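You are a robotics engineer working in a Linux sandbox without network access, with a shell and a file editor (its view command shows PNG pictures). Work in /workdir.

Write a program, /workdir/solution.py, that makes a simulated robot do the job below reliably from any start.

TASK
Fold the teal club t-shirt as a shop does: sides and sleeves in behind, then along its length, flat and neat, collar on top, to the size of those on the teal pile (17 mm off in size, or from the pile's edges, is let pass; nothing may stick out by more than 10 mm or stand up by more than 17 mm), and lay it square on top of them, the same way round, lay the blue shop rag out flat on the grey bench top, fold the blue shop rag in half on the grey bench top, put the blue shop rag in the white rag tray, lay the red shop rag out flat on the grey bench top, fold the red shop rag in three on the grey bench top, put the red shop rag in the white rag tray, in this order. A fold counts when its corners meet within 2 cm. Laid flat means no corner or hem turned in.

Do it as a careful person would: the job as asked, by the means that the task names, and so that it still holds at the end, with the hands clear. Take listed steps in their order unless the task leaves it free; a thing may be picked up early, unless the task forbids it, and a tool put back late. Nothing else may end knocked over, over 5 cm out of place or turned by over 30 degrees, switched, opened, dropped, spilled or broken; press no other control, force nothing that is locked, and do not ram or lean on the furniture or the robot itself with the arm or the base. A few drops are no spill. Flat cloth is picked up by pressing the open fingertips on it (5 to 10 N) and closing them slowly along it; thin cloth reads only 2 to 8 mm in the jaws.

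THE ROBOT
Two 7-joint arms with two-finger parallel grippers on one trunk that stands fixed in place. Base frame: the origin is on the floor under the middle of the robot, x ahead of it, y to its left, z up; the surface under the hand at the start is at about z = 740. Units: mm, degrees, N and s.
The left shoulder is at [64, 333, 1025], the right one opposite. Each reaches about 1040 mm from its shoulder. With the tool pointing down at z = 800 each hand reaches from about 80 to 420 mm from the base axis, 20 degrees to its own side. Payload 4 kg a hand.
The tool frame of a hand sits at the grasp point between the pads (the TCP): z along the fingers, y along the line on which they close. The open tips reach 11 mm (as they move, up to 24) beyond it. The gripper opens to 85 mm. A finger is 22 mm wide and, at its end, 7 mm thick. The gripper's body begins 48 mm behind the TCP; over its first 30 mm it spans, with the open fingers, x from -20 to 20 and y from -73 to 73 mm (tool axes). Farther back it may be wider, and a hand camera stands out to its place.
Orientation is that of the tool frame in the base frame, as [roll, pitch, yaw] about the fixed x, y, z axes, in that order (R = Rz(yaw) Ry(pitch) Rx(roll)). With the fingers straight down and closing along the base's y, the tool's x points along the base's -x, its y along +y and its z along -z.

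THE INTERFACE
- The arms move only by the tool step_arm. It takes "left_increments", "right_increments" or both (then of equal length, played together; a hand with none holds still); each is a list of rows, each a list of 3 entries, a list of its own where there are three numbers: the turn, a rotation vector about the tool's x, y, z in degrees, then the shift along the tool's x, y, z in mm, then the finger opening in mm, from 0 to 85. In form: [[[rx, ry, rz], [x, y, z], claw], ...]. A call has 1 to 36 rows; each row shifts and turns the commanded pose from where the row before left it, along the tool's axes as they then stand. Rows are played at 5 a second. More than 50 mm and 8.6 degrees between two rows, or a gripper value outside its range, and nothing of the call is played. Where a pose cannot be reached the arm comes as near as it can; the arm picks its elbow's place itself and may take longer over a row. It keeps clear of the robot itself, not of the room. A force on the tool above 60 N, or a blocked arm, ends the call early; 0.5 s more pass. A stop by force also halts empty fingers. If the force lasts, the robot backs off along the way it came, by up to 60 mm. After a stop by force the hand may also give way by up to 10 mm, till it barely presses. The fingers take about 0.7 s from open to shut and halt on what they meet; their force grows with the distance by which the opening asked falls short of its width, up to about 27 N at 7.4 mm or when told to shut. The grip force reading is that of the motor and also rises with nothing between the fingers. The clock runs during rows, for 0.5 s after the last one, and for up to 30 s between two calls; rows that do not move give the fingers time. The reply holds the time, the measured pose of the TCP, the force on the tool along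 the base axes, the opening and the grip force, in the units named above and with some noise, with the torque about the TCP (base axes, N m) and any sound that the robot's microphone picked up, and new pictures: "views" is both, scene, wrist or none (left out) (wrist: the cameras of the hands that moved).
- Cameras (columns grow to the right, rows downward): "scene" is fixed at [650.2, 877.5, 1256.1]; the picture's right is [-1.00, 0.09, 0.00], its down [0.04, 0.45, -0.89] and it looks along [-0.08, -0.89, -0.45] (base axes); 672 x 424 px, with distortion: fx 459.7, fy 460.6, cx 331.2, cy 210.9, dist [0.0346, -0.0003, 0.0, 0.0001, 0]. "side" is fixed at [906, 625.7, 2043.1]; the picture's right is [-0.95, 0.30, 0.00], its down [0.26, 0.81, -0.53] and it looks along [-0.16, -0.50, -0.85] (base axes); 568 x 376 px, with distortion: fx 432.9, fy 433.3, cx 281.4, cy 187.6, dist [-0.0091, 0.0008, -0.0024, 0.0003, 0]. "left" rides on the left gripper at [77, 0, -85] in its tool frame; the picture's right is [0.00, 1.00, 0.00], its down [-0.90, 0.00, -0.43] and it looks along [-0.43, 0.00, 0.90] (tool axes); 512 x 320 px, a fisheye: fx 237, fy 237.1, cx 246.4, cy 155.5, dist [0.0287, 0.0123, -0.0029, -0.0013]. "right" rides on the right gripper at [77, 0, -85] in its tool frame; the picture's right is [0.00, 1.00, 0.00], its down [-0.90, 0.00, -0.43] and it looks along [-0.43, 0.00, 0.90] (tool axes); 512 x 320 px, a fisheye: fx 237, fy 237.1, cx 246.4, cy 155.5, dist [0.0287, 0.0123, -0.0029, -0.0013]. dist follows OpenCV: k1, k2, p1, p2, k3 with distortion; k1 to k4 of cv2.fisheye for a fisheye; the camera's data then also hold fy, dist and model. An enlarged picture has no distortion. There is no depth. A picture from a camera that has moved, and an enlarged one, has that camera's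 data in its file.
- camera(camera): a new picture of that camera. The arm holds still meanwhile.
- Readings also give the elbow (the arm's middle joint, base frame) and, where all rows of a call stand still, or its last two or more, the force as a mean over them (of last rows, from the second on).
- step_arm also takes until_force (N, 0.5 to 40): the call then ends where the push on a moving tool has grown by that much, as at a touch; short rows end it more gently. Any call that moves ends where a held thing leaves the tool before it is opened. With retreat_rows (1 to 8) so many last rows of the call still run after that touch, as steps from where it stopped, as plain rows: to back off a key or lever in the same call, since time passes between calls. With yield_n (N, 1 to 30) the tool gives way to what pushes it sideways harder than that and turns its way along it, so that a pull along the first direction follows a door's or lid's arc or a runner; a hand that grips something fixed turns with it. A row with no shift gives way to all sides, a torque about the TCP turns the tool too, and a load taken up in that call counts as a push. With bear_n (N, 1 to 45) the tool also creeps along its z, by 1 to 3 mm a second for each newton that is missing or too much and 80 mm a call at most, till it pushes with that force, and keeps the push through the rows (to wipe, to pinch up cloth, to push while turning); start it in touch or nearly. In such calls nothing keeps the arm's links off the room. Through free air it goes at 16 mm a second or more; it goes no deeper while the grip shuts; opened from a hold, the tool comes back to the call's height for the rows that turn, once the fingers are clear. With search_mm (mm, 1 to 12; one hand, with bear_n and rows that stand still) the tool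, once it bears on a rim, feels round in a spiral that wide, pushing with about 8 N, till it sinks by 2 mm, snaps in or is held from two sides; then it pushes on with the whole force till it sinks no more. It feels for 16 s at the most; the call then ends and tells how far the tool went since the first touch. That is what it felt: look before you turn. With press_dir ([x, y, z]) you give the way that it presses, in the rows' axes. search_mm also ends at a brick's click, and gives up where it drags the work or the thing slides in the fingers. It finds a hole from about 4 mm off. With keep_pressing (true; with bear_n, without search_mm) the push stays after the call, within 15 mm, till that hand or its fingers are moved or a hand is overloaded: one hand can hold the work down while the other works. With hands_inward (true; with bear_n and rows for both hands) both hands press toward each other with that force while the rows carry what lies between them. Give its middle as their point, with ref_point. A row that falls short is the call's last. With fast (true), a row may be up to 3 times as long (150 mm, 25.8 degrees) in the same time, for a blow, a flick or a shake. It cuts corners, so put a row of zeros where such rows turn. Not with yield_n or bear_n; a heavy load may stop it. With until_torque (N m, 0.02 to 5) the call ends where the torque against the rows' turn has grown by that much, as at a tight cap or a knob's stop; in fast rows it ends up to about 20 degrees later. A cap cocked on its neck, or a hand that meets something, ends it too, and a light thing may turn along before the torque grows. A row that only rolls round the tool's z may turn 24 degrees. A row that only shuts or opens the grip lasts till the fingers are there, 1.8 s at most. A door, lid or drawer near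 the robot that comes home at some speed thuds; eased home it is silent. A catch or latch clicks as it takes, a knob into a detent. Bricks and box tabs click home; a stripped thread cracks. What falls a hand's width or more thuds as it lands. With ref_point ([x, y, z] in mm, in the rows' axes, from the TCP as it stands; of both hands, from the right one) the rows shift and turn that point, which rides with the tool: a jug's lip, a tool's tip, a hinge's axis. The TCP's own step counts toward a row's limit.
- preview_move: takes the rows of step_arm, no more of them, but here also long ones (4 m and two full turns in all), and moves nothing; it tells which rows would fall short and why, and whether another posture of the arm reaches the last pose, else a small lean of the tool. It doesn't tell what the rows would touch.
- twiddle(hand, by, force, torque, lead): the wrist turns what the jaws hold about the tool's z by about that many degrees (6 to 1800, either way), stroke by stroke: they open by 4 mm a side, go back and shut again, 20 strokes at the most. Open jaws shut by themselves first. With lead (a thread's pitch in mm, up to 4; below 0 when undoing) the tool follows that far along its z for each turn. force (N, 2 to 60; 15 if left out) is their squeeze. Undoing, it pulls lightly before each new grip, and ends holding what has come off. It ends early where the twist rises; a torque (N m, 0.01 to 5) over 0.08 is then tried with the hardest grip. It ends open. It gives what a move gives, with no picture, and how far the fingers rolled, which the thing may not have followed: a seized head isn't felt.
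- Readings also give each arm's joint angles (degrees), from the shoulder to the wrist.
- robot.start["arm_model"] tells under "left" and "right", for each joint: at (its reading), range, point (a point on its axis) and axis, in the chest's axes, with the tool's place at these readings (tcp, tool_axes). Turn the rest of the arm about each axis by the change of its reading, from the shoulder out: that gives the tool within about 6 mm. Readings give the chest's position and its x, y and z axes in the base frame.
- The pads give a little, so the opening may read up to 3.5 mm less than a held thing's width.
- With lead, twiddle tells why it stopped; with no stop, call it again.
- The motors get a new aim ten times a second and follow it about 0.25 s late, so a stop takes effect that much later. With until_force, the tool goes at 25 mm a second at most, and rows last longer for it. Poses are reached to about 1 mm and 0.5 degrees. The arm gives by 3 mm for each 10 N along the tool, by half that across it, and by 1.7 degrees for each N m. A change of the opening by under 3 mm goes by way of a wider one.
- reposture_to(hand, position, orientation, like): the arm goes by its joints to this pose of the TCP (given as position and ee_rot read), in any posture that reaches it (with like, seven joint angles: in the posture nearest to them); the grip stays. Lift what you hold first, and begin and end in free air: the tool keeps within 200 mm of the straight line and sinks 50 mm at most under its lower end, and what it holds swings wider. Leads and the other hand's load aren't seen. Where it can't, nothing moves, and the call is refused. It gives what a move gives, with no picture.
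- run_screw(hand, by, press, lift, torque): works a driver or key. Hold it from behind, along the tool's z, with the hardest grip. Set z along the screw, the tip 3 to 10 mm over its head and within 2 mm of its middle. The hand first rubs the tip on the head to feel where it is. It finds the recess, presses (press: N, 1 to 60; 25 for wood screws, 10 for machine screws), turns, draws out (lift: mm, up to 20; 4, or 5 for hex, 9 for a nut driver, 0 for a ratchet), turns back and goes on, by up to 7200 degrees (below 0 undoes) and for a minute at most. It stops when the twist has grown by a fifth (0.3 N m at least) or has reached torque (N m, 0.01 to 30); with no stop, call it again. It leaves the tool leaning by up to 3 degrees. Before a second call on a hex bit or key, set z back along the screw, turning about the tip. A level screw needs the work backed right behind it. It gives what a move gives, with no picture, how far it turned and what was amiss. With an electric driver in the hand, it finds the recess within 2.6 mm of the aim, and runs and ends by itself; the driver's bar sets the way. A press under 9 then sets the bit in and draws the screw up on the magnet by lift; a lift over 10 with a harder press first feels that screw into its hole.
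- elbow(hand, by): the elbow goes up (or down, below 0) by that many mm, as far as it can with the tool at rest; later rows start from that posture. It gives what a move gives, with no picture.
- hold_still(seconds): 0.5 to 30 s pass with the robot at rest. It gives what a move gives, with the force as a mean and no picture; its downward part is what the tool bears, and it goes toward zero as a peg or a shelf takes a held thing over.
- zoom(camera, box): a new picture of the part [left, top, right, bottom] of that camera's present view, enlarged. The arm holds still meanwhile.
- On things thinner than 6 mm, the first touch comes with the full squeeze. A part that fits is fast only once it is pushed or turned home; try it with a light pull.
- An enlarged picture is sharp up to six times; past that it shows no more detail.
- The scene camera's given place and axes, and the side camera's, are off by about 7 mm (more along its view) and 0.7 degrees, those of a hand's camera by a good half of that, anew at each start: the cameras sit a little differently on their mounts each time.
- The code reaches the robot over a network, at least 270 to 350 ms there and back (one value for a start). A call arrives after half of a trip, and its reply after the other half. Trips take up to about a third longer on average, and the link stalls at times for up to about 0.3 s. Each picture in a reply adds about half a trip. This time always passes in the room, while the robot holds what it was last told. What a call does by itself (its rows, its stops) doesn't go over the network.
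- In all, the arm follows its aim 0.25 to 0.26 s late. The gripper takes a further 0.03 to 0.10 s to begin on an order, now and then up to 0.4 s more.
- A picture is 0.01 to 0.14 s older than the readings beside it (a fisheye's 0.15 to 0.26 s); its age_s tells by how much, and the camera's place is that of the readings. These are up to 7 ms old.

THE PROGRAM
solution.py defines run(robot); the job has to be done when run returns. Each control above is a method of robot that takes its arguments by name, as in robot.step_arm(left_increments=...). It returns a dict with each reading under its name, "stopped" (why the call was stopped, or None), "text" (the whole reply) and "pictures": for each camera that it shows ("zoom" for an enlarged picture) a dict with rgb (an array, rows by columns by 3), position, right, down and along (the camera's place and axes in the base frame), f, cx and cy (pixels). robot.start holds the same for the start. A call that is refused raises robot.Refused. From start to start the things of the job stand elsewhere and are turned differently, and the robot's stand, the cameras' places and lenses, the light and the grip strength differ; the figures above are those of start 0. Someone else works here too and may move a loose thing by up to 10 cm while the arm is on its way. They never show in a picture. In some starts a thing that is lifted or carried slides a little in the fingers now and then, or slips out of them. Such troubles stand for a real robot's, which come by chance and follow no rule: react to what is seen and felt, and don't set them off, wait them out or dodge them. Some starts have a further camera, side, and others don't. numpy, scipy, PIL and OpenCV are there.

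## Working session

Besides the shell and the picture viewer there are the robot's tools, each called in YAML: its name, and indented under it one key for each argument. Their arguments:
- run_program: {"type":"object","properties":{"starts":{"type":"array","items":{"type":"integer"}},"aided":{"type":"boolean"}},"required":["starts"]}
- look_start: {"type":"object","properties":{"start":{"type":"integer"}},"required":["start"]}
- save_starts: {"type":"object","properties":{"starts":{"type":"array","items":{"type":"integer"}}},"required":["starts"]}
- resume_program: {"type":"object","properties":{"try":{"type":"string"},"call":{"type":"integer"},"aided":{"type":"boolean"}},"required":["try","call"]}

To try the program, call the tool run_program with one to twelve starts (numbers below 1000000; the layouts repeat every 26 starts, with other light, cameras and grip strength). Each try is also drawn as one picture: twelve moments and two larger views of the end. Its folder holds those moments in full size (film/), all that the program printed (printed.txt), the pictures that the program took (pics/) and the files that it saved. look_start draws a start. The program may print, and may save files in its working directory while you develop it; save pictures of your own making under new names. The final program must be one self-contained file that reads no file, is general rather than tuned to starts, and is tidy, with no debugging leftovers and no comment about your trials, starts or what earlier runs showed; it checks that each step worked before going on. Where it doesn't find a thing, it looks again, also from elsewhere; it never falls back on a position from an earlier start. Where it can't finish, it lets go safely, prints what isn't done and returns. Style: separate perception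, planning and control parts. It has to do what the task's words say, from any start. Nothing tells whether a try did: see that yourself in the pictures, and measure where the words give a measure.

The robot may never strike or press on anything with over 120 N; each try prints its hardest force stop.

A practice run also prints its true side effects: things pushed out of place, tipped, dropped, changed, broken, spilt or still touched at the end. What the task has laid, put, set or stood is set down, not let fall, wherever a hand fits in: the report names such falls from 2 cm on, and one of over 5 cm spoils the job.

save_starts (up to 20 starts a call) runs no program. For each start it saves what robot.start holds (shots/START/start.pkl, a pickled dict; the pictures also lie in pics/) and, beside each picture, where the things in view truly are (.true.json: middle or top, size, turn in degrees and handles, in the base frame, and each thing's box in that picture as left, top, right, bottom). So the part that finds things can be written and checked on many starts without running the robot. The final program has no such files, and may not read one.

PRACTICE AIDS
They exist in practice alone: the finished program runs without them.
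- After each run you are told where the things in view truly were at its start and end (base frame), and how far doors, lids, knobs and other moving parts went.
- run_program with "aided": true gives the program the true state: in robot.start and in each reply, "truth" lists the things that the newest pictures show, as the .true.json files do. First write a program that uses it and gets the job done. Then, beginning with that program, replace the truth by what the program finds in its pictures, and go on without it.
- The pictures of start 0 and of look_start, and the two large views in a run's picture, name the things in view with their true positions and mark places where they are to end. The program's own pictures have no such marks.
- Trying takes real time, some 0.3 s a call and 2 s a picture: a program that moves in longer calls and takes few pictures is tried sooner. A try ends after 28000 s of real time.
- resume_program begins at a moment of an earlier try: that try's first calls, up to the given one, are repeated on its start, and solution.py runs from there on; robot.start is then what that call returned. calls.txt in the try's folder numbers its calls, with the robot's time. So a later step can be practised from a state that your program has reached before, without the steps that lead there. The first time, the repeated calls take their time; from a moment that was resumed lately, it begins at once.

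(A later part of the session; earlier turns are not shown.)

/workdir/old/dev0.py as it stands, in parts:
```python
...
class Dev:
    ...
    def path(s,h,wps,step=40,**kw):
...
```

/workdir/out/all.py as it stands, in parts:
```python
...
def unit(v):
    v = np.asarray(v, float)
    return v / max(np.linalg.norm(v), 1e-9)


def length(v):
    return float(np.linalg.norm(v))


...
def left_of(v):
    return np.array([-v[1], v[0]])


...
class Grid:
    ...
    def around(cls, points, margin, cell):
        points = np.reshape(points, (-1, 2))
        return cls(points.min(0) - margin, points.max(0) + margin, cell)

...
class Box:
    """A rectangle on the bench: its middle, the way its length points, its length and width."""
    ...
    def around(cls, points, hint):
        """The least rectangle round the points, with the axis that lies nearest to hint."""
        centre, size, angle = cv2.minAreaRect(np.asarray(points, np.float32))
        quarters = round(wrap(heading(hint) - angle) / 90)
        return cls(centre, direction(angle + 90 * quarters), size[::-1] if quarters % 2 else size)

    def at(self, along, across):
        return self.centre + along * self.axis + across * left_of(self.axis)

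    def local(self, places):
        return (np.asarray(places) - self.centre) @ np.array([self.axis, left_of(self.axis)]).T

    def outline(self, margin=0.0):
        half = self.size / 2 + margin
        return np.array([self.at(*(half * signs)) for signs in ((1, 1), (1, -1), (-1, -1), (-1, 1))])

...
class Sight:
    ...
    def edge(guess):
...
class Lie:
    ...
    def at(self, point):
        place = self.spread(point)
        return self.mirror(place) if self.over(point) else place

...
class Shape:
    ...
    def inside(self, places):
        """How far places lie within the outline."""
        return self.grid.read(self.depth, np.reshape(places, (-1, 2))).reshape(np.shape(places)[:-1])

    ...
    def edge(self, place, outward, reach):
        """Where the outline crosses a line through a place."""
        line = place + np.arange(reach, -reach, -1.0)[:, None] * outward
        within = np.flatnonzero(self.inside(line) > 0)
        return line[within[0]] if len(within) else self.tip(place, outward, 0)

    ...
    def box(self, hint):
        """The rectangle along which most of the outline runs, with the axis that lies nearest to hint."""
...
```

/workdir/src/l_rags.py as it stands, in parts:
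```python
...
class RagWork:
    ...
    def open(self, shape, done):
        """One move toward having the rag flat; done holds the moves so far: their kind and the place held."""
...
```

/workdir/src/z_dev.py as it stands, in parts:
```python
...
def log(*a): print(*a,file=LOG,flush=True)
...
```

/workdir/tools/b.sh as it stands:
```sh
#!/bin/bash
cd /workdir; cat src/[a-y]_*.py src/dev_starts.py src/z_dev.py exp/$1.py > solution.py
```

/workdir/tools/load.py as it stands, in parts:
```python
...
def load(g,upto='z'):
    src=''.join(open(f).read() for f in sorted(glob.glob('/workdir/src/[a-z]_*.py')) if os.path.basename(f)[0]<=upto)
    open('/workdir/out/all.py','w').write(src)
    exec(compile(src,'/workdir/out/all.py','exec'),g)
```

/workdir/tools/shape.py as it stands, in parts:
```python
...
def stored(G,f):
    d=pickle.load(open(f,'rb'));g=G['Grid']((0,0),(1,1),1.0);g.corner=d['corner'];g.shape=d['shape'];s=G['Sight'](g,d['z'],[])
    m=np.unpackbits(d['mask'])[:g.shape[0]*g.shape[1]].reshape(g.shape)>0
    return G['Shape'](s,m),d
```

run_program:
  starts: [1]
  aided: true

```text
start 1: the program ran to its end; ended at 24 s after 11 calls; force stops 0; side effects: none; picture: runs/025_start1/film.png
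truly, at the start (base frame, mm): teal club t-shirt middle [425.0, 122.0, 772.0], its own corners (two of the hem, then the upper outer ends) [[420.0, 201.0, 741.0], [429.0, 129.0, 741.0], [327.0, 72.0, 741.0], [502.0, 178.0, 741.0]], the middle of its top edge [403.0, 38.0, 745.0], 20% lying open; blue shop rag middle [637.0, 501.0, 773.0], its own corners [[694.0, 435.0, 766.0], [668.0, 539.0, 741.0], [542.0, 518.0, 782.0], [592.0, 403.0, 742.0]], 32% lying open; grey bench top top [610.0, 90.0, 740.0], turned -90.0 degrees; white rag tray top [335.0, -296.0, 744.0], turned -86.0 degrees; red shop rag middle [587.0, -344.0, 761.0], its own corners [[575.0, -344.0, 741.0], [520.0, -306.0, 761.0], [517.0, -348.0, 768.0], [706.0, -402.0, 752.0]], 22% lying open; white rag tray middle [335.0, -296.0, 754.0], turned -86.0 degrees
truly, at the end (base frame, mm): teal club t-shirt middle [425.0, 122.0, 772.0], its own corners (two of the hem, then the upper outer ends) [[420.0, 201.0, 741.0], [429.0, 129.0, 741.0], [327.0, 72.0, 741.0], [502.0, 178.0, 741.0]], the middle of its top edge [403.0, 38.0, 745.0], 20% lying open; blue shop rag middle [637.0, 501.0, 773.0], its own corners [[694.0, 435.0, 766.0], [668.0, 539.0, 741.0], [542.0, 518.0, 782.0], [592.0, 403.0, 742.0]], 32% lying open; grey bench top top [610.0, 90.0, 740.0], turned -90.0 degrees; white rag tray top [335.0, -296.0, 744.0], turned -86.0 degrees; red shop rag middle [587.0, -344.0, 761.0], its own corners [[575.0, -344.0, 741.0], [520.0, -306.0, 761.0], [517.0, -348.0, 768.0], [706.0, -402.0, 752.0]], 22% lying open; white rag tray middle [335.0, -296.0, 754.0], turned -86.0 degrees; folded club t-shirt middle [505.0, 532.0, 771.0], turned -82.0 degrees; folded club t-shirt middle [517.0, 541.0, 750.0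], turned -85.0 degrees
```

```bash
cd /workdir; ls runs | tail -3; for f in runs/024*/log.txt runs/025*/log.txt; do echo $f; head -1 $f | awk '{print $NF}'; tail -1 $f; done
```

```text
023_start9
024_start0
025_start1
runs/024_start0/log.txt
1797977758.0612342
END 1797977775.6559403 15.8
runs/025_start1/log.txt
1797977807.590754
END 1797977830.5595117 23.1
```

```bash
cd /workdir; tools/b.sh e21
```

```text
(no output)
```

run_program:
  starts: [0,1,2,3,5,7,8,9,11,14,15,19]
  aided: true

```text
start 0: the program ran to its end; ended at 923 s after 327 calls; force stops 0; side effects: none; picture: runs/026_start0/film.png
truly, at the start (base frame, mm): teal club t-shirt middle [408.0, 25.0, 772.0], its own corners (two of the hem, then the upper outer ends) [[396.0, 103.0, 741.0], [411.0, 32.0, 741.0], [314.0, -33.0, 741.0], [479.0, 86.0, 741.0]], the middle of its top edge [393.0, -61.0, 745.0], 21% lying open; blue shop rag middle [627.0, 401.0, 756.0], its own corners [[677.0, 325.0, 741.0], [665.0, 438.0, 741.0], [523.0, 416.0, 741.0], [551.0, 303.0, 741.0]], 31% lying open; grey bench top top [610.0, -10.0, 740.0], turned -90.0 degrees; white rag tray top [341.0, -432.0, 744.0], turned -89.0 degrees; red shop rag middle [587.0, -444.0, 761.0], its own corners [[574.0, -444.0, 741.0], [520.0, -406.0, 761.0], [517.0, -448.0, 768.0], [705.0, -503.0, 752.0]], 22% lying open; white rag tray middle [341.0, -432.0, 754.0], turned -89.0 degrees
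truly, at the end (base frame, mm): teal club t-shirt middle [816.0, 3.0, 752.0], its own corners (two of the hem, then the upper outer ends) [[884.0, -25.0, 742.0], [734.0, -66.0, 742.0], [823.0, -95.0, 748.0], [828.0, 234.0, 749.0]], the middle of its top edge [811.0, -3.0, 754.0], 39% lying open; blue shop rag middle [585.0, -40.0, 741.0], its own corners [[450.0, -178.0, 741.0], [724.0, -175.0, 741.0], [717.0, 98.0, 741.0], [462.0, 76.0, 741.0]], 100% lying open; grey bench top top [610.0, -10.0, 740.0], turned -90.0 degrees; white rag tray top [341.0, -432.0, 744.0], turned -89.0 degrees; red shop rag middle [587.0, -444.0, 761.0], its own corners [[574.0, -444.0, 741.0], [520.0, -406.0, 761.0], [517.0, -448.0, 768.0], [705.0, -503.0, 752.0]], 22% lying open; folded club t-shirt middle [369.0, 433.0, 771.0], turned -77.0 degrees; folded club t-shirt middle [380.0, 445.0, 750.0], turned -80.0 degrees

start 1: the program ran to its end; ended at 912 s after 271 calls; force stops 0; side effects: none; picture: runs/026_start1/film.png
truly, at the start (base frame, mm): teal club t-shirt middle [425.0, 122.0, 772.0], its own corners (two of the hem, then the upper outer ends) [[420.0, 201.0, 741.0], [429.0, 129.0, 741.0], [327.0, 72.0, 741.0], [502.0, 178.0, 741.0]], the middle of its top edge [403.0, 38.0, 745.0], 20% lying open; blue shop rag middle [637.0, 501.0, 773.0], its own corners [[694.0, 435.0, 766.0], [668.0, 539.0, 741.0], [542.0, 518.0, 782.0], [592.0, 403.0, 742.0]], 32% lying open; grey bench top top [610.0, 90.0, 740.0], turned -90.0 degrees; white rag tray top [335.0, -296.0, 744.0], turned -86.0 degrees; red shop rag middle [587.0, -344.0, 761.0], its own corners [[575.0, -344.0, 741.0], [520.0, -306.0, 761.0], [517.0, -348.0, 768.0], [706.0, -402.0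, 752.0]], 22% lying open; white rag tray middle [335.0, -296.0, 754.0], turned -86.0 degrees
truly, at the end (base frame, mm): teal club t-shirt middle [817.0, 47.0, 754.0], its own corners (two of the hem, then the upper outer ends) [[815.0, 79.0, 742.0], [761.0, -160.0, 742.0], [814.0, -124.0, 749.0], [850.0, 244.0, 741.0]], the middle of its top edge [892.0, 20.0, 742.0], 40% lying open; blue shop rag middle [800.0, 625.0, 751.0], its own corners [[776.0, 649.0, 790.0], [849.0, 635.0, 761.0], [821.0, 494.0, 741.0], [699.0, 544.0, 741.0]], 37% lying open; grey bench top top [610.0, 90.0, 740.0], turned -90.0 degrees; white rag tray top [335.0, -296.0, 744.0], turned -86.0 degrees; red shop rag middle [511.0, 50.0, 745.0], its own corners [[569.0, -86.0, 741.0], [600.0, 45.0, 741.0], [461.0, 218.0, 758.0], [601.0, 4.0, 745.0]], 44% lying open; white rag tray middle [335.0, -296.0, 754.0], turned -86.0 degrees

start 2: the program ran to its end; ended at 918 s after 334 calls; force stops 0; side effects: none; picture: runs/026_start2/film.png
truly, at the start (base frame, mm): teal club t-shirt middle [433.0, 114.0, 772.0], its own corners (two of the hem, then the upper outer ends) [[422.0, 192.0, 741.0], [436.0, 121.0, 741.0], [338.0, 57.0, 741.0], [505.0, 174.0, 741.0]], the middle of its top edge [417.0, 28.0, 745.0], 20% lying open; blue shop rag middle [627.0, 501.0, 756.0], its own corners [[677.0, 425.0, 741.0], [665.0, 538.0, 741.0], [523.0, 516.0, 741.0], [551.0, 403.0, 741.0]], 31% lying open; grey bench top top [610.0, 90.0, 740.0], turned -90.0 degrees; white rag tray top [324.0, -340.0, 744.0], turned -93.0 degrees; red shop rag middle [587.0, -344.0, 761.0], its own corners [[574.0, -344.0, 741.0], [520.0, -306.0, 761.0], [517.0, -348.0, 768.0],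 [705.0, -403.0, 752.0]], 22% lying open; white rag tray middle [324.0, -340.0, 754.0], turned -93.0 degrees
truly, at the end (base frame, mm): teal club t-shirt middle [819.0, 3.0, 753.0], its own corners (two of the hem, then the upper outer ends) [[902.0, -20.0, 752.0], [719.0, -129.0, 742.0], [814.0, -122.0, 741.0], [845.0, 236.0, 747.0]], the middle of its top edge [812.0, 2.0, 750.0], 38% lying open; blue shop rag middle [528.0, 62.0, 742.0], its own corners [[673.0, -69.0, 741.0], [641.0, 188.0, 756.0], [387.0, 192.0, 747.0], [402.0, -73.0, 754.0]], 100% lying open; grey bench top top [610.0, 90.0, 740.0], turned -90.0 degrees; white rag tray top [324.0, -340.0, 744.0], turned -93.0 degrees; red shop rag middle [587.0, -344.0, 761.0], its own corners [[574.0, -344.0, 741.0], [520.0, -306.0, 761.0], [517.0, -348.0, 768.0], [705.0, -403.0, 752.0]], 22% lying open; white rag tray middle [324.0, -340.0, 754.0], turned -93.0 degrees

start 3: the program ran to its end; ended at 881 s after 314 calls; force stops 0; side effects: none; picture: runs/026_start3/film.png
truly, at the start (base frame, mm): teal club t-shirt middle [436.0, 49.0, 772.0], its own corners (two of the hem, then the upper outer ends) [[433.0, 128.0, 741.0], [440.0, 56.0, 741.0], [337.0, 1.0, 741.0], [514.0, 102.0, 741.0]], the middle of its top edge [412.0, -35.0, 745.0], 20% lying open; blue shop rag middle [634.0, 394.0, 762.0], its own corners [[681.0, 325.0, 743.0], [665.0, 438.0, 741.0], [538.0, 431.0, 794.0], [563.0, 297.0, 741.0]], 27% lying open; grey bench top top [610.0, -10.0, 740.0], turned -90.0 degrees; white rag tray top [334.0, -434.0, 744.0], turned -95.0 degrees; red shop rag middle [587.0, -444.0, 761.0], its own corners [[574.0, -444.0, 741.0], [520.0, -406.0, 761.0], [517.0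, -448.0, 768.0], [705.0, -503.0, 752.0]], 22% lying open; white rag tray middle [334.0, -434.0, 754.0], turned -95.0 degrees
truly, at the end (base frame, mm): teal club t-shirt middle [817.0, -55.0, 753.0], its own corners (two of the hem, then the upper outer ends) [[830.0, -27.0, 742.0], [761.0, -246.0, 742.0], [782.0, -192.0, 741.0], [850.0, 148.0, 749.0]], the middle of its top edge [883.0, -80.0, 742.0], 39% lying open; blue shop rag middle [791.0, 268.0, 758.0], its own corners [[730.0, 262.0, 741.0], [835.0, 224.0, 741.0], [797.0, 367.0, 772.0], [763.0, 330.0, 741.0]], 25% lying open; grey bench top top [610.0, -10.0, 740.0], turned -90.0 degrees; white rag tray top [334.0, -434.0, 744.0], turned -95.0 degrees; red shop rag middle [523.0, 37.0, 742.0], its own corners [[661.0, 170.0, 746.0], [421.0, 149.0, 741.0], [387.0, -93.0, 755.0], [649.0, -104.0, 741.0]], 96% lying open; folded club t-shirt middle [452.0, 399.0, 771.0], turned -98.0 degrees; folded club t-shirt middle [462.0, 396.0, 750.0], turned -101.0 degrees; white rag tray middle [334.0, -434.0, 754.0], turned -95.0 degrees

start 5: the program ran to its end; ended at 903 s after 317 calls; force stops 0; side effects: none; picture: runs/026_start5/film.png
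truly, at the start (base frame, mm): teal club t-shirt middle [407.0, 43.0, 772.0], its own corners (two of the hem, then the upper outer ends) [[400.0, 122.0, 741.0], [411.0, 50.0, 741.0], [310.0, -9.0, 741.0], [483.0, 100.0, 741.0]], the middle of its top edge [387.0, -41.0, 745.0], 21% lying open; blue shop rag middle [629.0, 398.0, 758.0], its own corners [[679.0, 325.0, 741.0], [665.0, 438.0, 741.0], [529.0, 420.0, 758.0], [556.0, 297.0, 741.0]], 29% lying open; grey bench top top [610.0, -10.0, 740.0], turned -90.0 degrees; white rag tray top [321.0, -431.0, 744.0], turned -89.0 degrees; red shop rag middle [587.0, -444.0, 761.0], its own corners [[574.0, -444.0, 741.0], [520.0, -406.0, 761.0], [517.0, -448.0, 768.0], [705.0, -503.0, 752.0]], 22% lying open; white rag tray middle [321.0, -431.0, 754.0], turned -89.0 degrees
truly, at the end (base frame, mm): teal club t-shirt middle [810.0, -95.0, 753.0], its own corners (two of the hem, then the upper outer ends) [[903.0, -124.0, 758.0], [746.0, -142.0, 741.0], [802.0, -262.0, 741.0], [836.0, 144.0, 755.0]], the middle of its top edge [798.0, -105.0, 756.0], 37% lying open; blue shop rag middle [601.0, -33.0, 742.0], its own corners [[723.0, 112.0, 741.0], [464.0, 87.0, 755.0], [476.0, -172.0, 744.0], [729.0, -140.0, 741.0]], 95% lying open; grey bench top top [610.0, -10.0, 740.0], turned -90.0 degrees; white rag tray top [321.0, -431.0, 744.0], turned -89.0 degrees; red shop rag middle [587.0, -444.0, 761.0], its own corners [[574.0, -444.0, 741.0], [520.0, -406.0, 761.0], [517.0, -448.0, 768.0], [705.0, -503.0, 752.0]], 22% lying open; folded club t-shirt middle [407.0, 396.0, 771.0], turned -95.0 degrees; folded club t-shirt middle [417.0, 394.0, 750.0], turned -98.0 degrees

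start 7: the program ran to its end; ended at 930 s after 320 calls; force stops 0; side effects: none; picture: runs/026_start7/film.png
truly, at the start (base frame, mm): teal club t-shirt middle [444.0, 90.0, 772.0], its own corners (two of the hem, then the upper outer ends) [[439.0, 169.0, 741.0], [448.0, 97.0, 741.0], [346.0, 40.0, 741.0], [521.0, 146.0, 741.0]], the middle of its top edge [423.0, 6.0, 745.0], 20% lying open; blue shop rag middle [627.0, 451.0, 756.0], its own corners [[677.0, 375.0, 741.0], [665.0, 488.0, 741.0], [523.0, 466.0, 741.0], [551.0, 353.0, 741.0]], 31% lying open; grey bench top top [610.0, 40.0, 740.0], turned -90.0 degrees; white rag tray top [320.0, -361.0, 744.0], turned -90.0 degrees; red shop rag middle [587.0, -394.0, 761.0], its own corners [[574.0, -394.0, 741.0], [520.0, -356.0, 761.0], [517.0, -398.0, 768.0], [705.0, -453.0, 752.0]], 22% lying open; white rag tray middle [320.0, -361.0, 754.0], turned -90.0 degrees
truly, at the end (base frame, mm): teal club t-shirt middle [818.0, 89.0, 754.0], its own corners (two of the hem, then the upper outer ends) [[795.0, 64.0, 741.0], [754.0, -118.0, 743.0], [866.0, -37.0, 750.0], [853.0, 265.0, 751.0]], the middle of its top edge [857.0, 72.0, 778.0], 41% lying open; blue shop rag middle [828.0, 567.0, 750.0], its own corners [[900.0, 548.0, 761.0], [925.0, 541.0, 767.0], [795.0, 483.0, 741.0], [701.0, 508.0, 749.0]], 30% lying open; grey bench top top [610.0, 40.0, 740.0], turned -90.0 degrees; white rag tray top [320.0, -361.0, 744.0], turned -90.0 degrees; red shop rag middle [542.0, 54.0, 748.0], its own corners [[552.0, -117.0, 741.0], [438.0, 40.0, 760.0], [591.0, 234.0, 763.0], [613.0, -19.0, 762.0]], 54% lying open; white rag tray middle [320.0, -361.0, 754.0], turned -90.0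 degrees

start 8: the program ran to its end; ended at 844 s after 308 calls; force stops 0; side effects: none; picture: runs/026_start8/film.png
truly, at the start (base frame, mm): teal club t-shirt middle [430.0, 137.0, 772.0], its own corners (two of the hem, then the upper outer ends) [[428.0, 216.0, 741.0], [434.0, 144.0, 741.0], [330.0, 91.0, 741.0], [509.0, 189.0, 741.0]], the middle of its top edge [405.0, 54.0, 745.0], 21% lying open; blue shop rag middle [636.0, 497.0, 765.0], its own corners [[679.0, 426.0, 741.0], [665.0, 538.0, 741.0], [529.0, 528.0, 786.0], [575.0, 391.0, 750.0]], 27% lying open; grey bench top top [610.0, 90.0, 740.0], turned -90.0 degrees; white rag tray top [328.0, -214.0, 744.0], turned 87.0 degrees; red shop rag middle [587.0, -344.0, 761.0], its own corners [[575.0, -344.0, 741.0], [520.0, -306.0, 761.0], [517.0, -348.0, 768.0], [706.0, -402.0, 752.0]], 22% lying open; white rag tray middle [328.0, -214.0, 754.0], turned 87.0 degrees
truly, at the end (base frame, mm): teal club t-shirt middle [817.0, 66.0, 753.0], its own corners (two of the hem, then the upper outer ends) [[800.0, 102.0, 748.0], [762.0, -142.0, 742.0], [824.0, -86.0, 757.0], [853.0, 268.0, 741.0]], the middle of its top edge [896.0, 40.0, 742.0], 39% lying open; blue shop rag middle [595.0, 99.0, 744.0], its own corners [[550.0, 239.0, 753.0], [652.0, 232.0, 749.0], [648.0, -39.0, 748.0], [552.0, -34.0, 745.0]], 38% lying open; grey bench top top [610.0, 90.0, 740.0], turned -90.0 degrees; white rag tray top [328.0, -214.0, 744.0], turned 87.0 degrees; red shop rag middle [587.0, -344.0, 761.0], its own corners [[575.0, -344.0, 741.0], [520.0, -306.0, 761.0], [517.0, -348.0, 768.0], [706.0, -402.0, 752.0]], 22% lying open; white rag tray middle [328.0, -214.0, 754.0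], turned 87.0 degrees

start 9: the program ran to its end; ended at 882 s after 333 calls; force stops 0; side effects: none; picture: runs/026_start9/film.png
truly, at the start (base frame, mm): teal club t-shirt middle [431.0, 111.0, 772.0], its own corners (two of the hem, then the upper outer ends) [[419.0, 189.0, 741.0], [434.0, 118.0, 741.0], [336.0, 54.0, 741.0], [503.0, 172.0, 741.0]], the middle of its top edge [415.0, 26.0, 745.0], 21% lying open; blue shop rag middle [627.0, 501.0, 756.0], its own corners [[677.0, 425.0, 741.0], [665.0, 538.0, 741.0], [523.0, 516.0, 741.0], [551.0, 403.0, 741.0]], 31% lying open; grey bench top top [610.0, 90.0, 740.0], turned -90.0 degrees; white rag tray top [327.0, -319.0, 744.0], turned -90.0 degrees; red shop rag middle [587.0, -344.0, 761.0], its own corners [[575.0, -344.0, 741.0], [520.0, -306.0, 761.0], [517.0, -348.0, 768.0], [706.0, -402.0, 752.0]], 22% lying open; white rag tray middle [327.0, -319.0, 754.0], turned -90.0 degrees
truly, at the end (base frame, mm): teal club t-shirt middle [816.0, -7.0, 754.0], its own corners (two of the hem, then the upper outer ends) [[915.0, -21.0, 743.0], [733.0, -41.0, 742.0], [824.0, -97.0, 741.0], [850.0, 232.0, 743.0]], the middle of its top edge [799.0, -16.0, 755.0], 37% lying open; blue shop rag middle [772.0, 627.0, 751.0], its own corners [[876.0, 551.0, 741.0], [784.0, 706.0, 741.0], [797.0, 635.0, 741.0], [680.0, 510.0, 743.0]], 38% lying open; grey bench top top [610.0, 90.0, 740.0], turned -90.0 degrees; white rag tray top [327.0, -319.0, 744.0], turned -90.0 degrees; red shop rag middle [504.0, 13.0, 741.0], its own corners [[635.0, -128.0, 741.0], [366.0, -124.0, 741.0], [372.0, 154.0, 741.0], [626.0, 127.0, 741.0]], 100% lying open; white rag tray middle [327.0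, -319.0, 754.0], turned -90.0 degrees; folded club t-shirt middle [390.0, 484.0, 771.0], turned -85.0 degrees; folded club t-shirt middle [402.0, 491.0, 750.0], turned -88.0 degrees

start 11: the program ran to its end; ended at 848 s after 283 calls; force stops 0; side effects: none; picture: runs/026_start11/film.png
truly, at the start (base frame, mm): teal club t-shirt middle [435.0, 107.0, 772.0], its own corners (two of the hem, then the upper outer ends) [[425.0, 185.0, 741.0], [438.0, 114.0, 741.0], [339.0, 51.0, 741.0], [508.0, 167.0, 741.0]], the middle of its top edge [418.0, 22.0, 745.0], 20% lying open; blue shop rag middle [630.0, 498.0, 758.0], its own corners [[680.0, 426.0, 741.0], [665.0, 538.0, 741.0], [529.0, 522.0, 776.0], [560.0, 395.0, 741.0]], 30% lying open; grey bench top top [610.0, 90.0, 740.0], turned -90.0 degrees; white rag tray top [333.0, -304.0, 744.0], turned -87.0 degrees; red shop rag middle [587.0, -344.0, 761.0], its own corners [[575.0, -344.0, 741.0], [520.0, -306.0, 761.0], [517.0, -348.0, 768.0], [706.0, -402.0, 752.0]], 22% lying open; white rag tray middle [333.0, -304.0, 754.0], turned -87.0 degrees
truly, at the end (base frame, mm): teal club t-shirt middle [811.0, 7.0, 752.0], its own corners (two of the hem, then the upper outer ends) [[932.0, -22.0, 742.0], [747.0, -12.0, 742.0], [825.0, -201.0, 753.0], [848.0, 246.0, 744.0]], the middle of its top edge [789.0, 5.0, 760.0], 39% lying open; blue shop rag middle [333.0, -304.0, 748.0], its own corners [[401.0, -164.0, 745.0], [387.0, -439.0, 745.0], [377.0, -450.0, 755.0], [399.0, -188.0, 760.0]], 51% lying open; grey bench top top [610.0, 90.0, 740.0], turned -90.0 degrees; white rag tray top [333.0, -305.0, 744.0], turned -87.0 degrees; red shop rag middle [587.0, -343.0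, 760.0], its own corners [[575.0, -344.0, 741.0], [519.0, -306.0, 762.0], [516.0, -351.0, 768.0], [706.0, -403.0, 753.0]], 23% lying open; white rag tray middle [333.0, -305.0, 754.0], turned -87.0 degrees; folded club t-shirt middle [406.0, 486.0, 771.0], turned -119.0 degrees; folded club t-shirt middle [415.0, 489.0, 750.0], turned -122.0 degrees

start 14: the program ran to its end; ended at 904 s after 317 calls; force stops 0; side effects: none; picture: runs/026_start14/film.png
truly, at the start (base frame, mm): teal club t-shirt middle [459.0, 107.0, 772.0], its own corners (two of the hem, then the upper outer ends) [[455.0, 186.0, 741.0], [463.0, 114.0, 741.0], [361.0, 58.0, 741.0], [536.0, 162.0, 741.0]], the middle of its top edge [437.0, 23.0, 745.0], 21% lying open; blue shop rag middle [632.0, 497.0, 758.0], its own corners [[680.0, 425.0, 742.0], [664.0, 538.0, 741.0], [535.0, 525.0, 776.0], [551.0, 403.0, 741.0]], 29% lying open; grey bench top top [610.0, 90.0, 740.0], turned -90.0 degrees; white rag tray top [413.0, -166.0, 744.0], turned 15.0 degrees; red shop rag middle [587.0, -344.0, 761.0], its own corners [[575.0, -344.0, 741.0], [520.0, -306.0, 761.0], [517.0, -348.0, 768.0], [706.0, -402.0, 752.0]], 22% lying open; white rag tray middle [413.0, -166.0, 754.0], turned 15.0 degrees
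truly, at the end (base frame, mm): teal club t-shirt middle [815.0, 6.0, 754.0], its own corners (two of the hem, then the upper outer ends) [[915.0, -29.0, 751.0], [716.0, -24.0, 742.0], [808.0, -125.0, 745.0], [849.0, 239.0, 745.0]], the middle of its top edge [801.0, 1.0, 760.0], 38% lying open; blue shop rag middle [779.0, 621.0, 754.0], its own corners [[683.0, 575.0, 752.0], [842.0, 701.0, 741.0], [799.0, 567.0, 741.0], [852.0, 489.0, 741.0]], 32% lying open; grey bench top top [610.0, 90.0, 740.0], turned -90.0 degrees; white rag tray top [413.0, -166.0, 744.0], turned 15.0 degrees; red shop rag middle [606.0, 75.0, 744.0], its own corners [[666.0, 261.0, 750.0], [529.0, 94.0, 741.0], [617.0, -108.0, 764.0], [584.0, 74.0, 741.0]], 52% lying open; white rag tray middle [413.0, -166.0, 754.0], turned 15.0 degrees

start 15: the program ran to its end; ended at 930 s after 315 calls; force stops 0; side effects: none; picture: runs/026_start15/film.png
truly, at the start (base frame, mm): teal club t-shirt middle [393.0, 112.0, 772.0], its own corners (two of the hem, then the upper outer ends) [[373.0, 189.0, 741.0], [395.0, 119.0, 741.0], [306.0, 44.0, 741.0], [457.0, 181.0, 741.0]], the middle of its top edge [387.0, 25.0, 745.0], 20% lying open; blue shop rag middle [639.0, 495.0, 767.0], its own corners [[680.0, 426.0, 743.0], [665.0, 538.0, 741.0], [528.0, 517.0, 782.0], [576.0, 401.0, 743.0]], 26% lying open; grey bench top top [610.0, 90.0, 740.0], turned -90.0 degrees; white rag tray top [343.0, -280.0, 744.0], turned -90.0 degrees; red shop rag middle [587.0, -344.0, 761.0], its own corners [[575.0, -344.0, 741.0], [520.0, -306.0, 761.0], [517.0, -348.0, 768.0], [706.0, -402.0, 752.0]], 22% lying open; white rag tray middle [343.0, -280.0, 754.0], turned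 -90.0 degrees
truly, at the end (base frame, mm): teal club t-shirt middle [450.0, -288.0, 764.0], its own corners (two of the hem, then the upper outer ends) [[353.0, -441.0, 770.0], [495.0, -311.0, 742.0], [572.0, -284.0, 741.0], [387.0, -253.0, 745.0]], the middle of its top edge [533.0, -258.0, 794.0], 32% lying open; blue shop rag middle [340.0, -282.0, 758.0], its own corners [[387.0, -413.0, 750.0], [408.0, -208.0, 769.0], [424.0, -179.0, 753.0], [382.0, -374.0, 748.0]], 40% lying open; grey bench top top [610.0, 90.0, 740.0], turned -90.0 degrees; white rag tray top [343.0, -280.0, 744.0], turned -90.0 degrees; red shop rag middle [587.0, -344.0, 760.0], its own corners [[575.0, -344.0, 741.0], [522.0, -319.0, 766.0], [519.0, -351.0, 767.0], [706.0, -403.0, 753.0]], 22% lying open; white rag tray middle [343.0, -280.0, 754.0], turned -90.0 degrees; folded club t-shirt middle [498.0, 536.0, 771.0], turned -94.0 degrees; folded club t-shirt middle [508.0, 535.0, 750.0], turned -97.0 degrees

start 19: the program ran to its end; ended at 860 s after 311 calls; force stops 0; side effects: none; picture: runs/026_start19/film.png
truly, at the start (base frame, mm): teal club t-shirt middle [409.0, 120.0, 772.0], its own corners (two of the hem, then the upper outer ends) [[398.0, 198.0, 741.0], [412.0, 127.0, 741.0], [314.0, 63.0, 741.0], [481.0, 180.0, 741.0]], the middle of its top edge [392.0, 34.0, 745.0], 21% lying open; blue shop rag middle [630.0, 498.0, 758.0], its own corners [[679.0, 425.0, 742.0], [665.0, 538.0, 741.0], [531.0, 528.0, 759.0], [562.0, 396.0, 741.0]], 29% lying open; grey bench top top [610.0, 90.0, 740.0], turned -90.0 degrees; white rag tray top [340.0, -200.0, 744.0], turned -91.0 degrees; red shop rag middle [587.0, -344.0, 761.0], its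 own corners [[574.0, -344.0, 741.0], [520.0, -306.0, 761.0], [517.0, -348.0, 768.0], [705.0, -403.0, 752.0]], 22% lying open; white rag tray middle [340.0, -200.0, 754.0], turned -91.0 degrees
truly, at the end (base frame, mm): teal club t-shirt middle [812.0, 43.0, 753.0], its own corners (two of the hem, then the upper outer ends) [[814.0, 93.0, 743.0], [755.0, -164.0, 742.0], [806.0, -135.0, 743.0], [850.0, 242.0, 747.0]], the middle of its top edge [880.0, 16.0, 742.0], 40% lying open; blue shop rag middle [785.0, 367.0, 755.0], its own corners [[759.0, 372.0, 741.0], [837.0, 338.0, 748.0], [787.0, 486.0, 751.0], [789.0, 419.0, 741.0]], 25% lying open; grey bench top top [610.0, 90.0, 740.0], turned -90.0 degrees; white rag tray top [340.0, -200.0, 744.0], turned -91.0 degrees; red shop rag middle [338.0, -166.0, 753.0], its own corners [[360.0, -329.0, 745.0], [344.0, -140.0, 746.0], [337.0, -48.0, 791.0], [390.0, -78.0, 746.0]], 41% lying open; white rag tray middle [340.0, -200.0, 754.0], turned -91.0 degrees; folded club t-shirt middle [406.0, 483.0, 771.0], turned -107.0 degrees; folded club t-shirt middle [416.0, 484.0, 750.0], turned -109.0 degrees
```

```bash
cd /workdir; cat > tools/t_rag2.py <<'E'
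import sys,glob,re;sys.path.insert(0,'tools');from load import load;load(globals());from shape import stored
np.set_printoptions(precision=0,suppress=True,linewidth=220)
rows=[]
for f in [g for a in sys.argv[1:] for g in sorted(glob.glob(f'runs/{a}*/log.txt'))]:
    last='';var='';pin=laid='';prev=None;flat=None
    for l in open(f):
        if l.startswith('VAR'): var=l[4:].strip()
        if l.startswith('PLAN'): last=l.split('#')[0][5:];plan=l
        if l.startswith('PINCHED'): pin=' '.join(l.split()[1:])
        if l.startswith('LAID'): laid=' '.join(l.split()[1:])
        if l.startswith('TROUBLE') and re.match('(fold|put) the (blue|red)',last): rows.append((var,f[5:-8]+' '+l.strip()+' '+pin));last=''
        if l.startswith('LOOK') and l.split()[2]!='teal':
            n=int(l.split()[1])
            if re.match('(fold|put) the (blue|red)',last):
                sh,d=stored(globals(),f.replace('log.txt','s%02d.pkl'%n));t=d['truth'];lay=int(var[1])
                b=Box.around(sh.rim,(1,0));b=sh.box(b.axis if b.size[0]<b.size[1] else left_of(b.axis));L=b.local(sh.rim)
                w=[sum((sh.edge(b.at(g*b.size[0]/2,y),g*b.axis,45)-b.centre)@b.axis*g for g in(1,-1)) for y in(-120,-60,0,60,120)]
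                out=max((np.abs(L)-b.size/2).max(0));gap=-sh.inside(b.outline()).min()
                P=np.array(t['own_corners'],float);C=b.local(P[:,:2])
                if last[0]=='f':
                    m=np.array(re.findall(r'\[\s*(-?\d+)\.\s+(-?\d+)\.\] \[[^\]]*\] -> \[\s*(-?\d+)\.\s+(-?\d+)\.\]',plan),float);way=unit((m[:,2:]-m[:,:2]).mean(0))
                    P0=np.array(stored(globals(),f.replace('log.txt','s%02d.pkl'%pn))[1]['truth']['own_corners'],float);b0=stored(globals(),f.replace('log.txt','s%02d.pkl'%pn))[0].box(way);L0=b0.local(P0[:,:2]);o=np.lexsort((L0[:,1]>0,L0[:,0]>0))
                    pre='flat '+str(np.linalg.norm(np.abs(L0[o])-136,axis=1))
                else: pre='from '+str(prev)
                C=C[o];sg=-np.sign(C[:2,0].mean());E=np.c_[sg*C[:,0]+b.size[0]/2,b.size[1]/2-np.abs(C[:,1])]
                if lay==2: D=np.array([length(C[0]-C[2]),length(C[1]-C[3])])
                else: E[2:,0]=b.size[0]-E[2:,0];D=np.linalg.norm(E,axis=1)
                prev=D
                rows.append((var,' '.join(str(x) for x in(f[5:-8].replace('_start',':')+':%d'%n,'OK ' if D.max()<20 else 'BAD',D,pre,'top',E[:2].ravel(),'bot',E[2:].ravel(),'box',b.size,'w',np.array(w),'o%.0f g%.0f'%(out,gap),'a%.1f'%(sh.area/1000),'h%d'%(t['top_z']-740),'pin',pin,'/',laid))))
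            pn=n;last=''
for v,r in sorted(rows): print(v,r)
E
python3 tools/t_rag2.py 026 | sed 's/\. / /g; s/\.\]/]/g'
```

```text
F2.0 026:11:19 OK  [15  5] flat [ 4  3 10  3] top [-0  0 -1  6] bot [ 6 14  0  1] box [135 275] w [136 134 135 134 134] o3 g2 a37.5 h19 pin 3.0 2.4 / 3.0 2.4
F2.0 026:15:29 BAD [ 1 34] flat [ 4  6  5 16] top [-1  1  2 12] bot [-2  2 32 27] box [135 277] w [127 134 134 137 136] o3 g5 a37.4 h54 pin 2.4 6.2 / 2.4 4.6
F2.0 026:7:15 BAD [ 2 22] flat [3 2 1 4] top [ 2  4 -0  0] bot [ 3  2 22  1] box [138 276] w [132 141 139 139 134] o4 g12 a38.1 h14 pin 2.4 2.3 / 2.4 2.3
F2.1 026:0:17 OK  [ 3 17] flat [4 4 3 4] top [ 3  2 -0  1] bot [ 0  2 17  1] box [137 275] w [138 138 137 136 135] o2 g4 a38.1 h16 pin 2.3 2.1 / 2.3 2.1
F2.1 026:11:30 OK  [9 5] flat [1 1 5 6] top [1 6 1 3] bot [ 3 -3 -0  8] box [136 275] w [136 138 136 136 134] o1 g4 a37.7 h13 pin 2.4 2.6 / 2.4 2.6
F2.1 026:3:10 OK  [8 4] flat [3 6 3 2] top [1 6 2 4] bot [ 0 -2  0  1] box [135 275] w [134 136 135 137 134] o2 g3 a37.3 h18 pin 2.1 2.4 / 2.1 2.4
F2.1 026:7:22 OK  [3 9] flat [3 3 4 3] top [2 6 2 3] bot [ 3  3  8 10] box [136 276] w [134 136 138 136 134] o1 g5 a37.9 h22 pin 2.4 2.1 / 2.4 2.1
F2.2 026:15:16 BAD [42 27] flat [10  5  5 13] top [ 8 16 11 -6] bot [42 -9 20 19] box [144 278] w [150 152 144 138 137] o9 g16 a40.2 h17 pin 4.1 2.4 / 2.5 2.4
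F2.2 026:3:19 BAD [25  3] flat [ 2  3 23  5] top [2 2 2 3] bot [24 13  4  1] box [136 273] w [133 135 135 136 135] o3 g4 a37.4 h17 pin 2.2 2.3 / 2.2 2.3
F3.0 026:19:14 OK  [ 9 10  3  7] flat [2 4 4 4] top [ 8  3 -0 10] bot [ 2 -2 -2  7] box [102 277] w [102 104 102 101  92] o2 g11 a28.2 h18 pin 6.5 6.6 / 2.5 2.4
F3.0 026:5:29 OK  [7 9 7 5] flat [3 5 7 5] top [7 1 8 5] bot [7 2 1 5] box [ 92 274] w [86 91 93 89 82] o4 g8 a24.7 h32 pin 2.7 2.3 / 2.7 2.3
F3.0 026:8:15 OK  [ 7  5  5 13] flat [1 3 4 5] top [ 6  3 -2  5] bot [-0 -5 -5 12] box [112 279] w [118 114 112 109 106] o4 g9 a31.2 h20 pin 2.0 2.3 / 2.0 2.3
F3.0 026:8:27 OK  [ 3  7 10  7] flat [3 4 6 4] top [ 3 -1  7  0] bot [ 0 10 -6 -2] box [102 277] w [104 102 102 101 101] o3 g6 a28.5 h23 pin 7.0 6.6 / 2.5 2.3
F3.1 026:14:34 BAD [ 9 30 13  2] flat [2 8 1 2] top [-3  8 21 22] bot [ 5 12  2  1] box [ 99 282] w [ 89 101 101  95 100] o8 g25 a27.6 h36 pin 2.1 2.5 / 2.1 2.5
F3.1 026:19:22 OK  [15  5  5  4] flat [3 1 3 6] top [11 10 -2  4] bot [ 5  0 -1  4] box [ 99 276] w [101 101  97 100  87] o3 g11 a27.3 h37 pin 8.7 7.3 / 2.3 2.4
F3.1 026:8:30 OK  [13 18 14  4] flat [4 6 3 3] top [12 -6  6 17] bot [ 8 11 -3  1] box [107 282] w [104 111 108 102  90] o5 g16 a29.1 h25 pin 2.7 1.9 / 2.7 1.1
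F3.1 026_start8 TROUBLE the fingers are empty 4.9 5.2
F3.1 026_start8 TROUBLE the fingers are empty 9.2 6.3
F3.2 026:19:33 BAD [16  3 17 28] flat [ 2  3  6 18] top [ 6 15 -2  2] bot [16 -6 14 25] box [ 98 280] w [99 99 95 92 94] o5 g17 a27.2 h22 pin 2.3 2.0 / 2.3 2.0
F3.2 026:5:17 BAD [38  6 21 31] flat [ 6  2  3 16] top [24 29  2  5] bot [20 -7  7 31] box [ 95 284] w [93 95 98 81 67] o4 g19 a24.8 h38 pin 2.0 2.3 / 2.0 1.7
F3.2 026:8:12 OK  [ 4 13  3  3] flat [6 3 4 2] top [ 2 -4 -3 13] bot [ 2  2 -2  1] box [108 278] w [105 108 107 107 104] o3 g8 a30.0 h29 pin 2.0 6.1 / 1.8 2.0
F3.2 026:8:23 OK  [13 17 17  9] flat [2 8 5 5] top [12 -2 13 10] bot [ 9 14 -9 -2] box [118 284] w [105 114 121 121 112] o5 g17 a32.7 h34 pin 6.9 1.7 / 2.2 1.7
F3.2 026:8:34 OK  [10  3  2  4] flat [3 3 1 1] top [ 9  5  3 -2] bot [-1  2 -1  4] box [104 276] w [ 99 104 105 105 102] o2 g5 a28.9 h21 pin 2.7 1.9 / 2.7 1.9
T2.0.0 026:7:23 BAD [28 39] from [3 9] top [ 0 28 30 -7] bot [ 3 -0 -1 16] box [134 281] w [138 136 133 133 130] o7 g15 a37.9 h18 pin 5.5 2.3 / 2.0 2.3
T2.0.0 026_start3 TROUBLE stopped in row 3 (left hand): the held thing left the tool; the commanded pose is now the measured one 5.5 7.3
T2.0.1 026:11:32 BAD [24 15] from [20  6] top [ 4 19 13 -2] bot [ 3 -5  3 10] box [133 280] w [121 130 133 134 128] o4 g15 a36.4 h26 pin 7.7 2.3 / 2.2 2.3
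T2.0.1 026:15:18 BAD [43 27] from [39 30] top [10 17  6 -6] bot [43 -9 27 12] box [142 277] w [139 148 143 138 137] o7 g15 a39.2 h21 pin 2.4 2.8 / 2.4 2.8
T2.1.0 026:0:18 OK  [4 1] from [ 3 17] top [ 4  4  1 -0] bot [2 1 2 1] box [138 276] w [136 136 139 137 135] o1 g5 a38.0 h13 pin 4.7 7.1 / 1.9 2.3
T2.1.0 026:11:20 BAD [32 30] from [15  5] top [18 -8  0 22] bot [ 8 23 13 -5] box [132 283] w [126 135 133 130 129] o9 g19 a36.2 h24 pin 7.5 6.5 / 1.8 1.9
T2.1.0 026:15:30 BAD [33 39] from [ 1 34] top [ 1 44  1  6] bot [-12  13  10  44] box [121 255] w [120 125 119 112  83] o9 g20 a30.0 h52 pin 6.6 1.8 / 5.7 1.8
T2.1.0 026:3:20 BAD [31 32] from [25  3] top [-1 16 32  0] bot [30 16  1  3] box [134 274] w [136 133 134 135 134] o3 g12 a37.0 h27 pin 3.0 7.9 / 3.0 1.8
T2.1.1 026:7:24 BAD [42 23] from [28 39] top [ 4 40 12 -3] bot [ 3 -2  3 18] box [129 279] w [130 128 128 132 131] o8 g12 a36.3 h21 pin 2.6 2.4 / 2.6 2.4
T2.2.0 026:7:16 OK  [13 13] from [ 2 22] top [ 1 10  5 -1] bot [ 8 -2  2 12] box [136 279] w [133 135 136 136 135] o3 g8 a38.2 h16 pin 7.5 2.3 / 1.9 2.3
T2.2.1 026:11:21 BAD [36 21] from [32 30] top [26 -9 -2 20] bot [ 7 22  4 -0] box [133 282] w [134 133 133 130 130] o10 g24 a37.0 h23 pin 4.8 6.9 / 2.1 2.4
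T2.2.1 026_start0 TROUBLE the fingers are empty 0.1 2.5
T2.2.1 026_start3 TROUBLE the fingers are empty 2.0 0.1
T2.3.0 026:11:31 BAD [20  6] from [9 5] top [2 8 1 3] bot [18 -4 -2  8] box [136 276] w [136 136 136 137 131] o1 g7 a37.8 h17 pin 2.4 2.7 / 2.4 1.8
T2.3.0 026:15:17 BAD [39 30] from [42 27] top [  4  19  15 -10] bot [35 -5 37 11] box [143 279] w [150 152 143 126 125] o9 g16 a38.9 h35 pin 5.4 2.4 / 2.5 2.4
T2.3.1 026:7:17 BAD [11 26] from [13 13] top [ 1 12 10 -3] bot [ 6  2 -5 18] box [136 279] w [132 136 136 136 136] o5 g10 a37.9 h16 pin 5.9 4.3 / 2.5 2.4
T3.0.0 026:5:18 BAD [28  6  7 19] from [38  6 21 31] top [26 12 -4  4] bot [-7  2 -1 19] box [ 91 279] w [97 91 95 80 72] o6 g27 a24.5 h35 pin 3.0 6.9 / 4.1 5.7
T3.1.1 026:5:19 BAD [39 12 79 20] from [28  6  7 19] top [ 38   6 -10   7] bot [ 78 -11   2  20] box [103 271] w [114 110  98  99  94] o10 g16 a28.0 h28 pin 2.4 8.3 / 2.4 8.3
T3.2.0 026_start19 TROUBLE the fingers are empty 0.0 2.0
T3.2.0 026_start5 TROUBLE stopped in row 17 (left hand): the arm was blocked; the commanded pose is now the measured one 2.5 4.9
T3.4.0 026:19:34 BAD [ 50  49  64 127] from [16  3 17 28] top [  2  50  44 -21] bot [ 62  18  64 110] box [115 279] w [ 82  83 129 134  98] o34 g33 a30.1 h51 pin 6.6 7.3 / 2.5 2.5
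```

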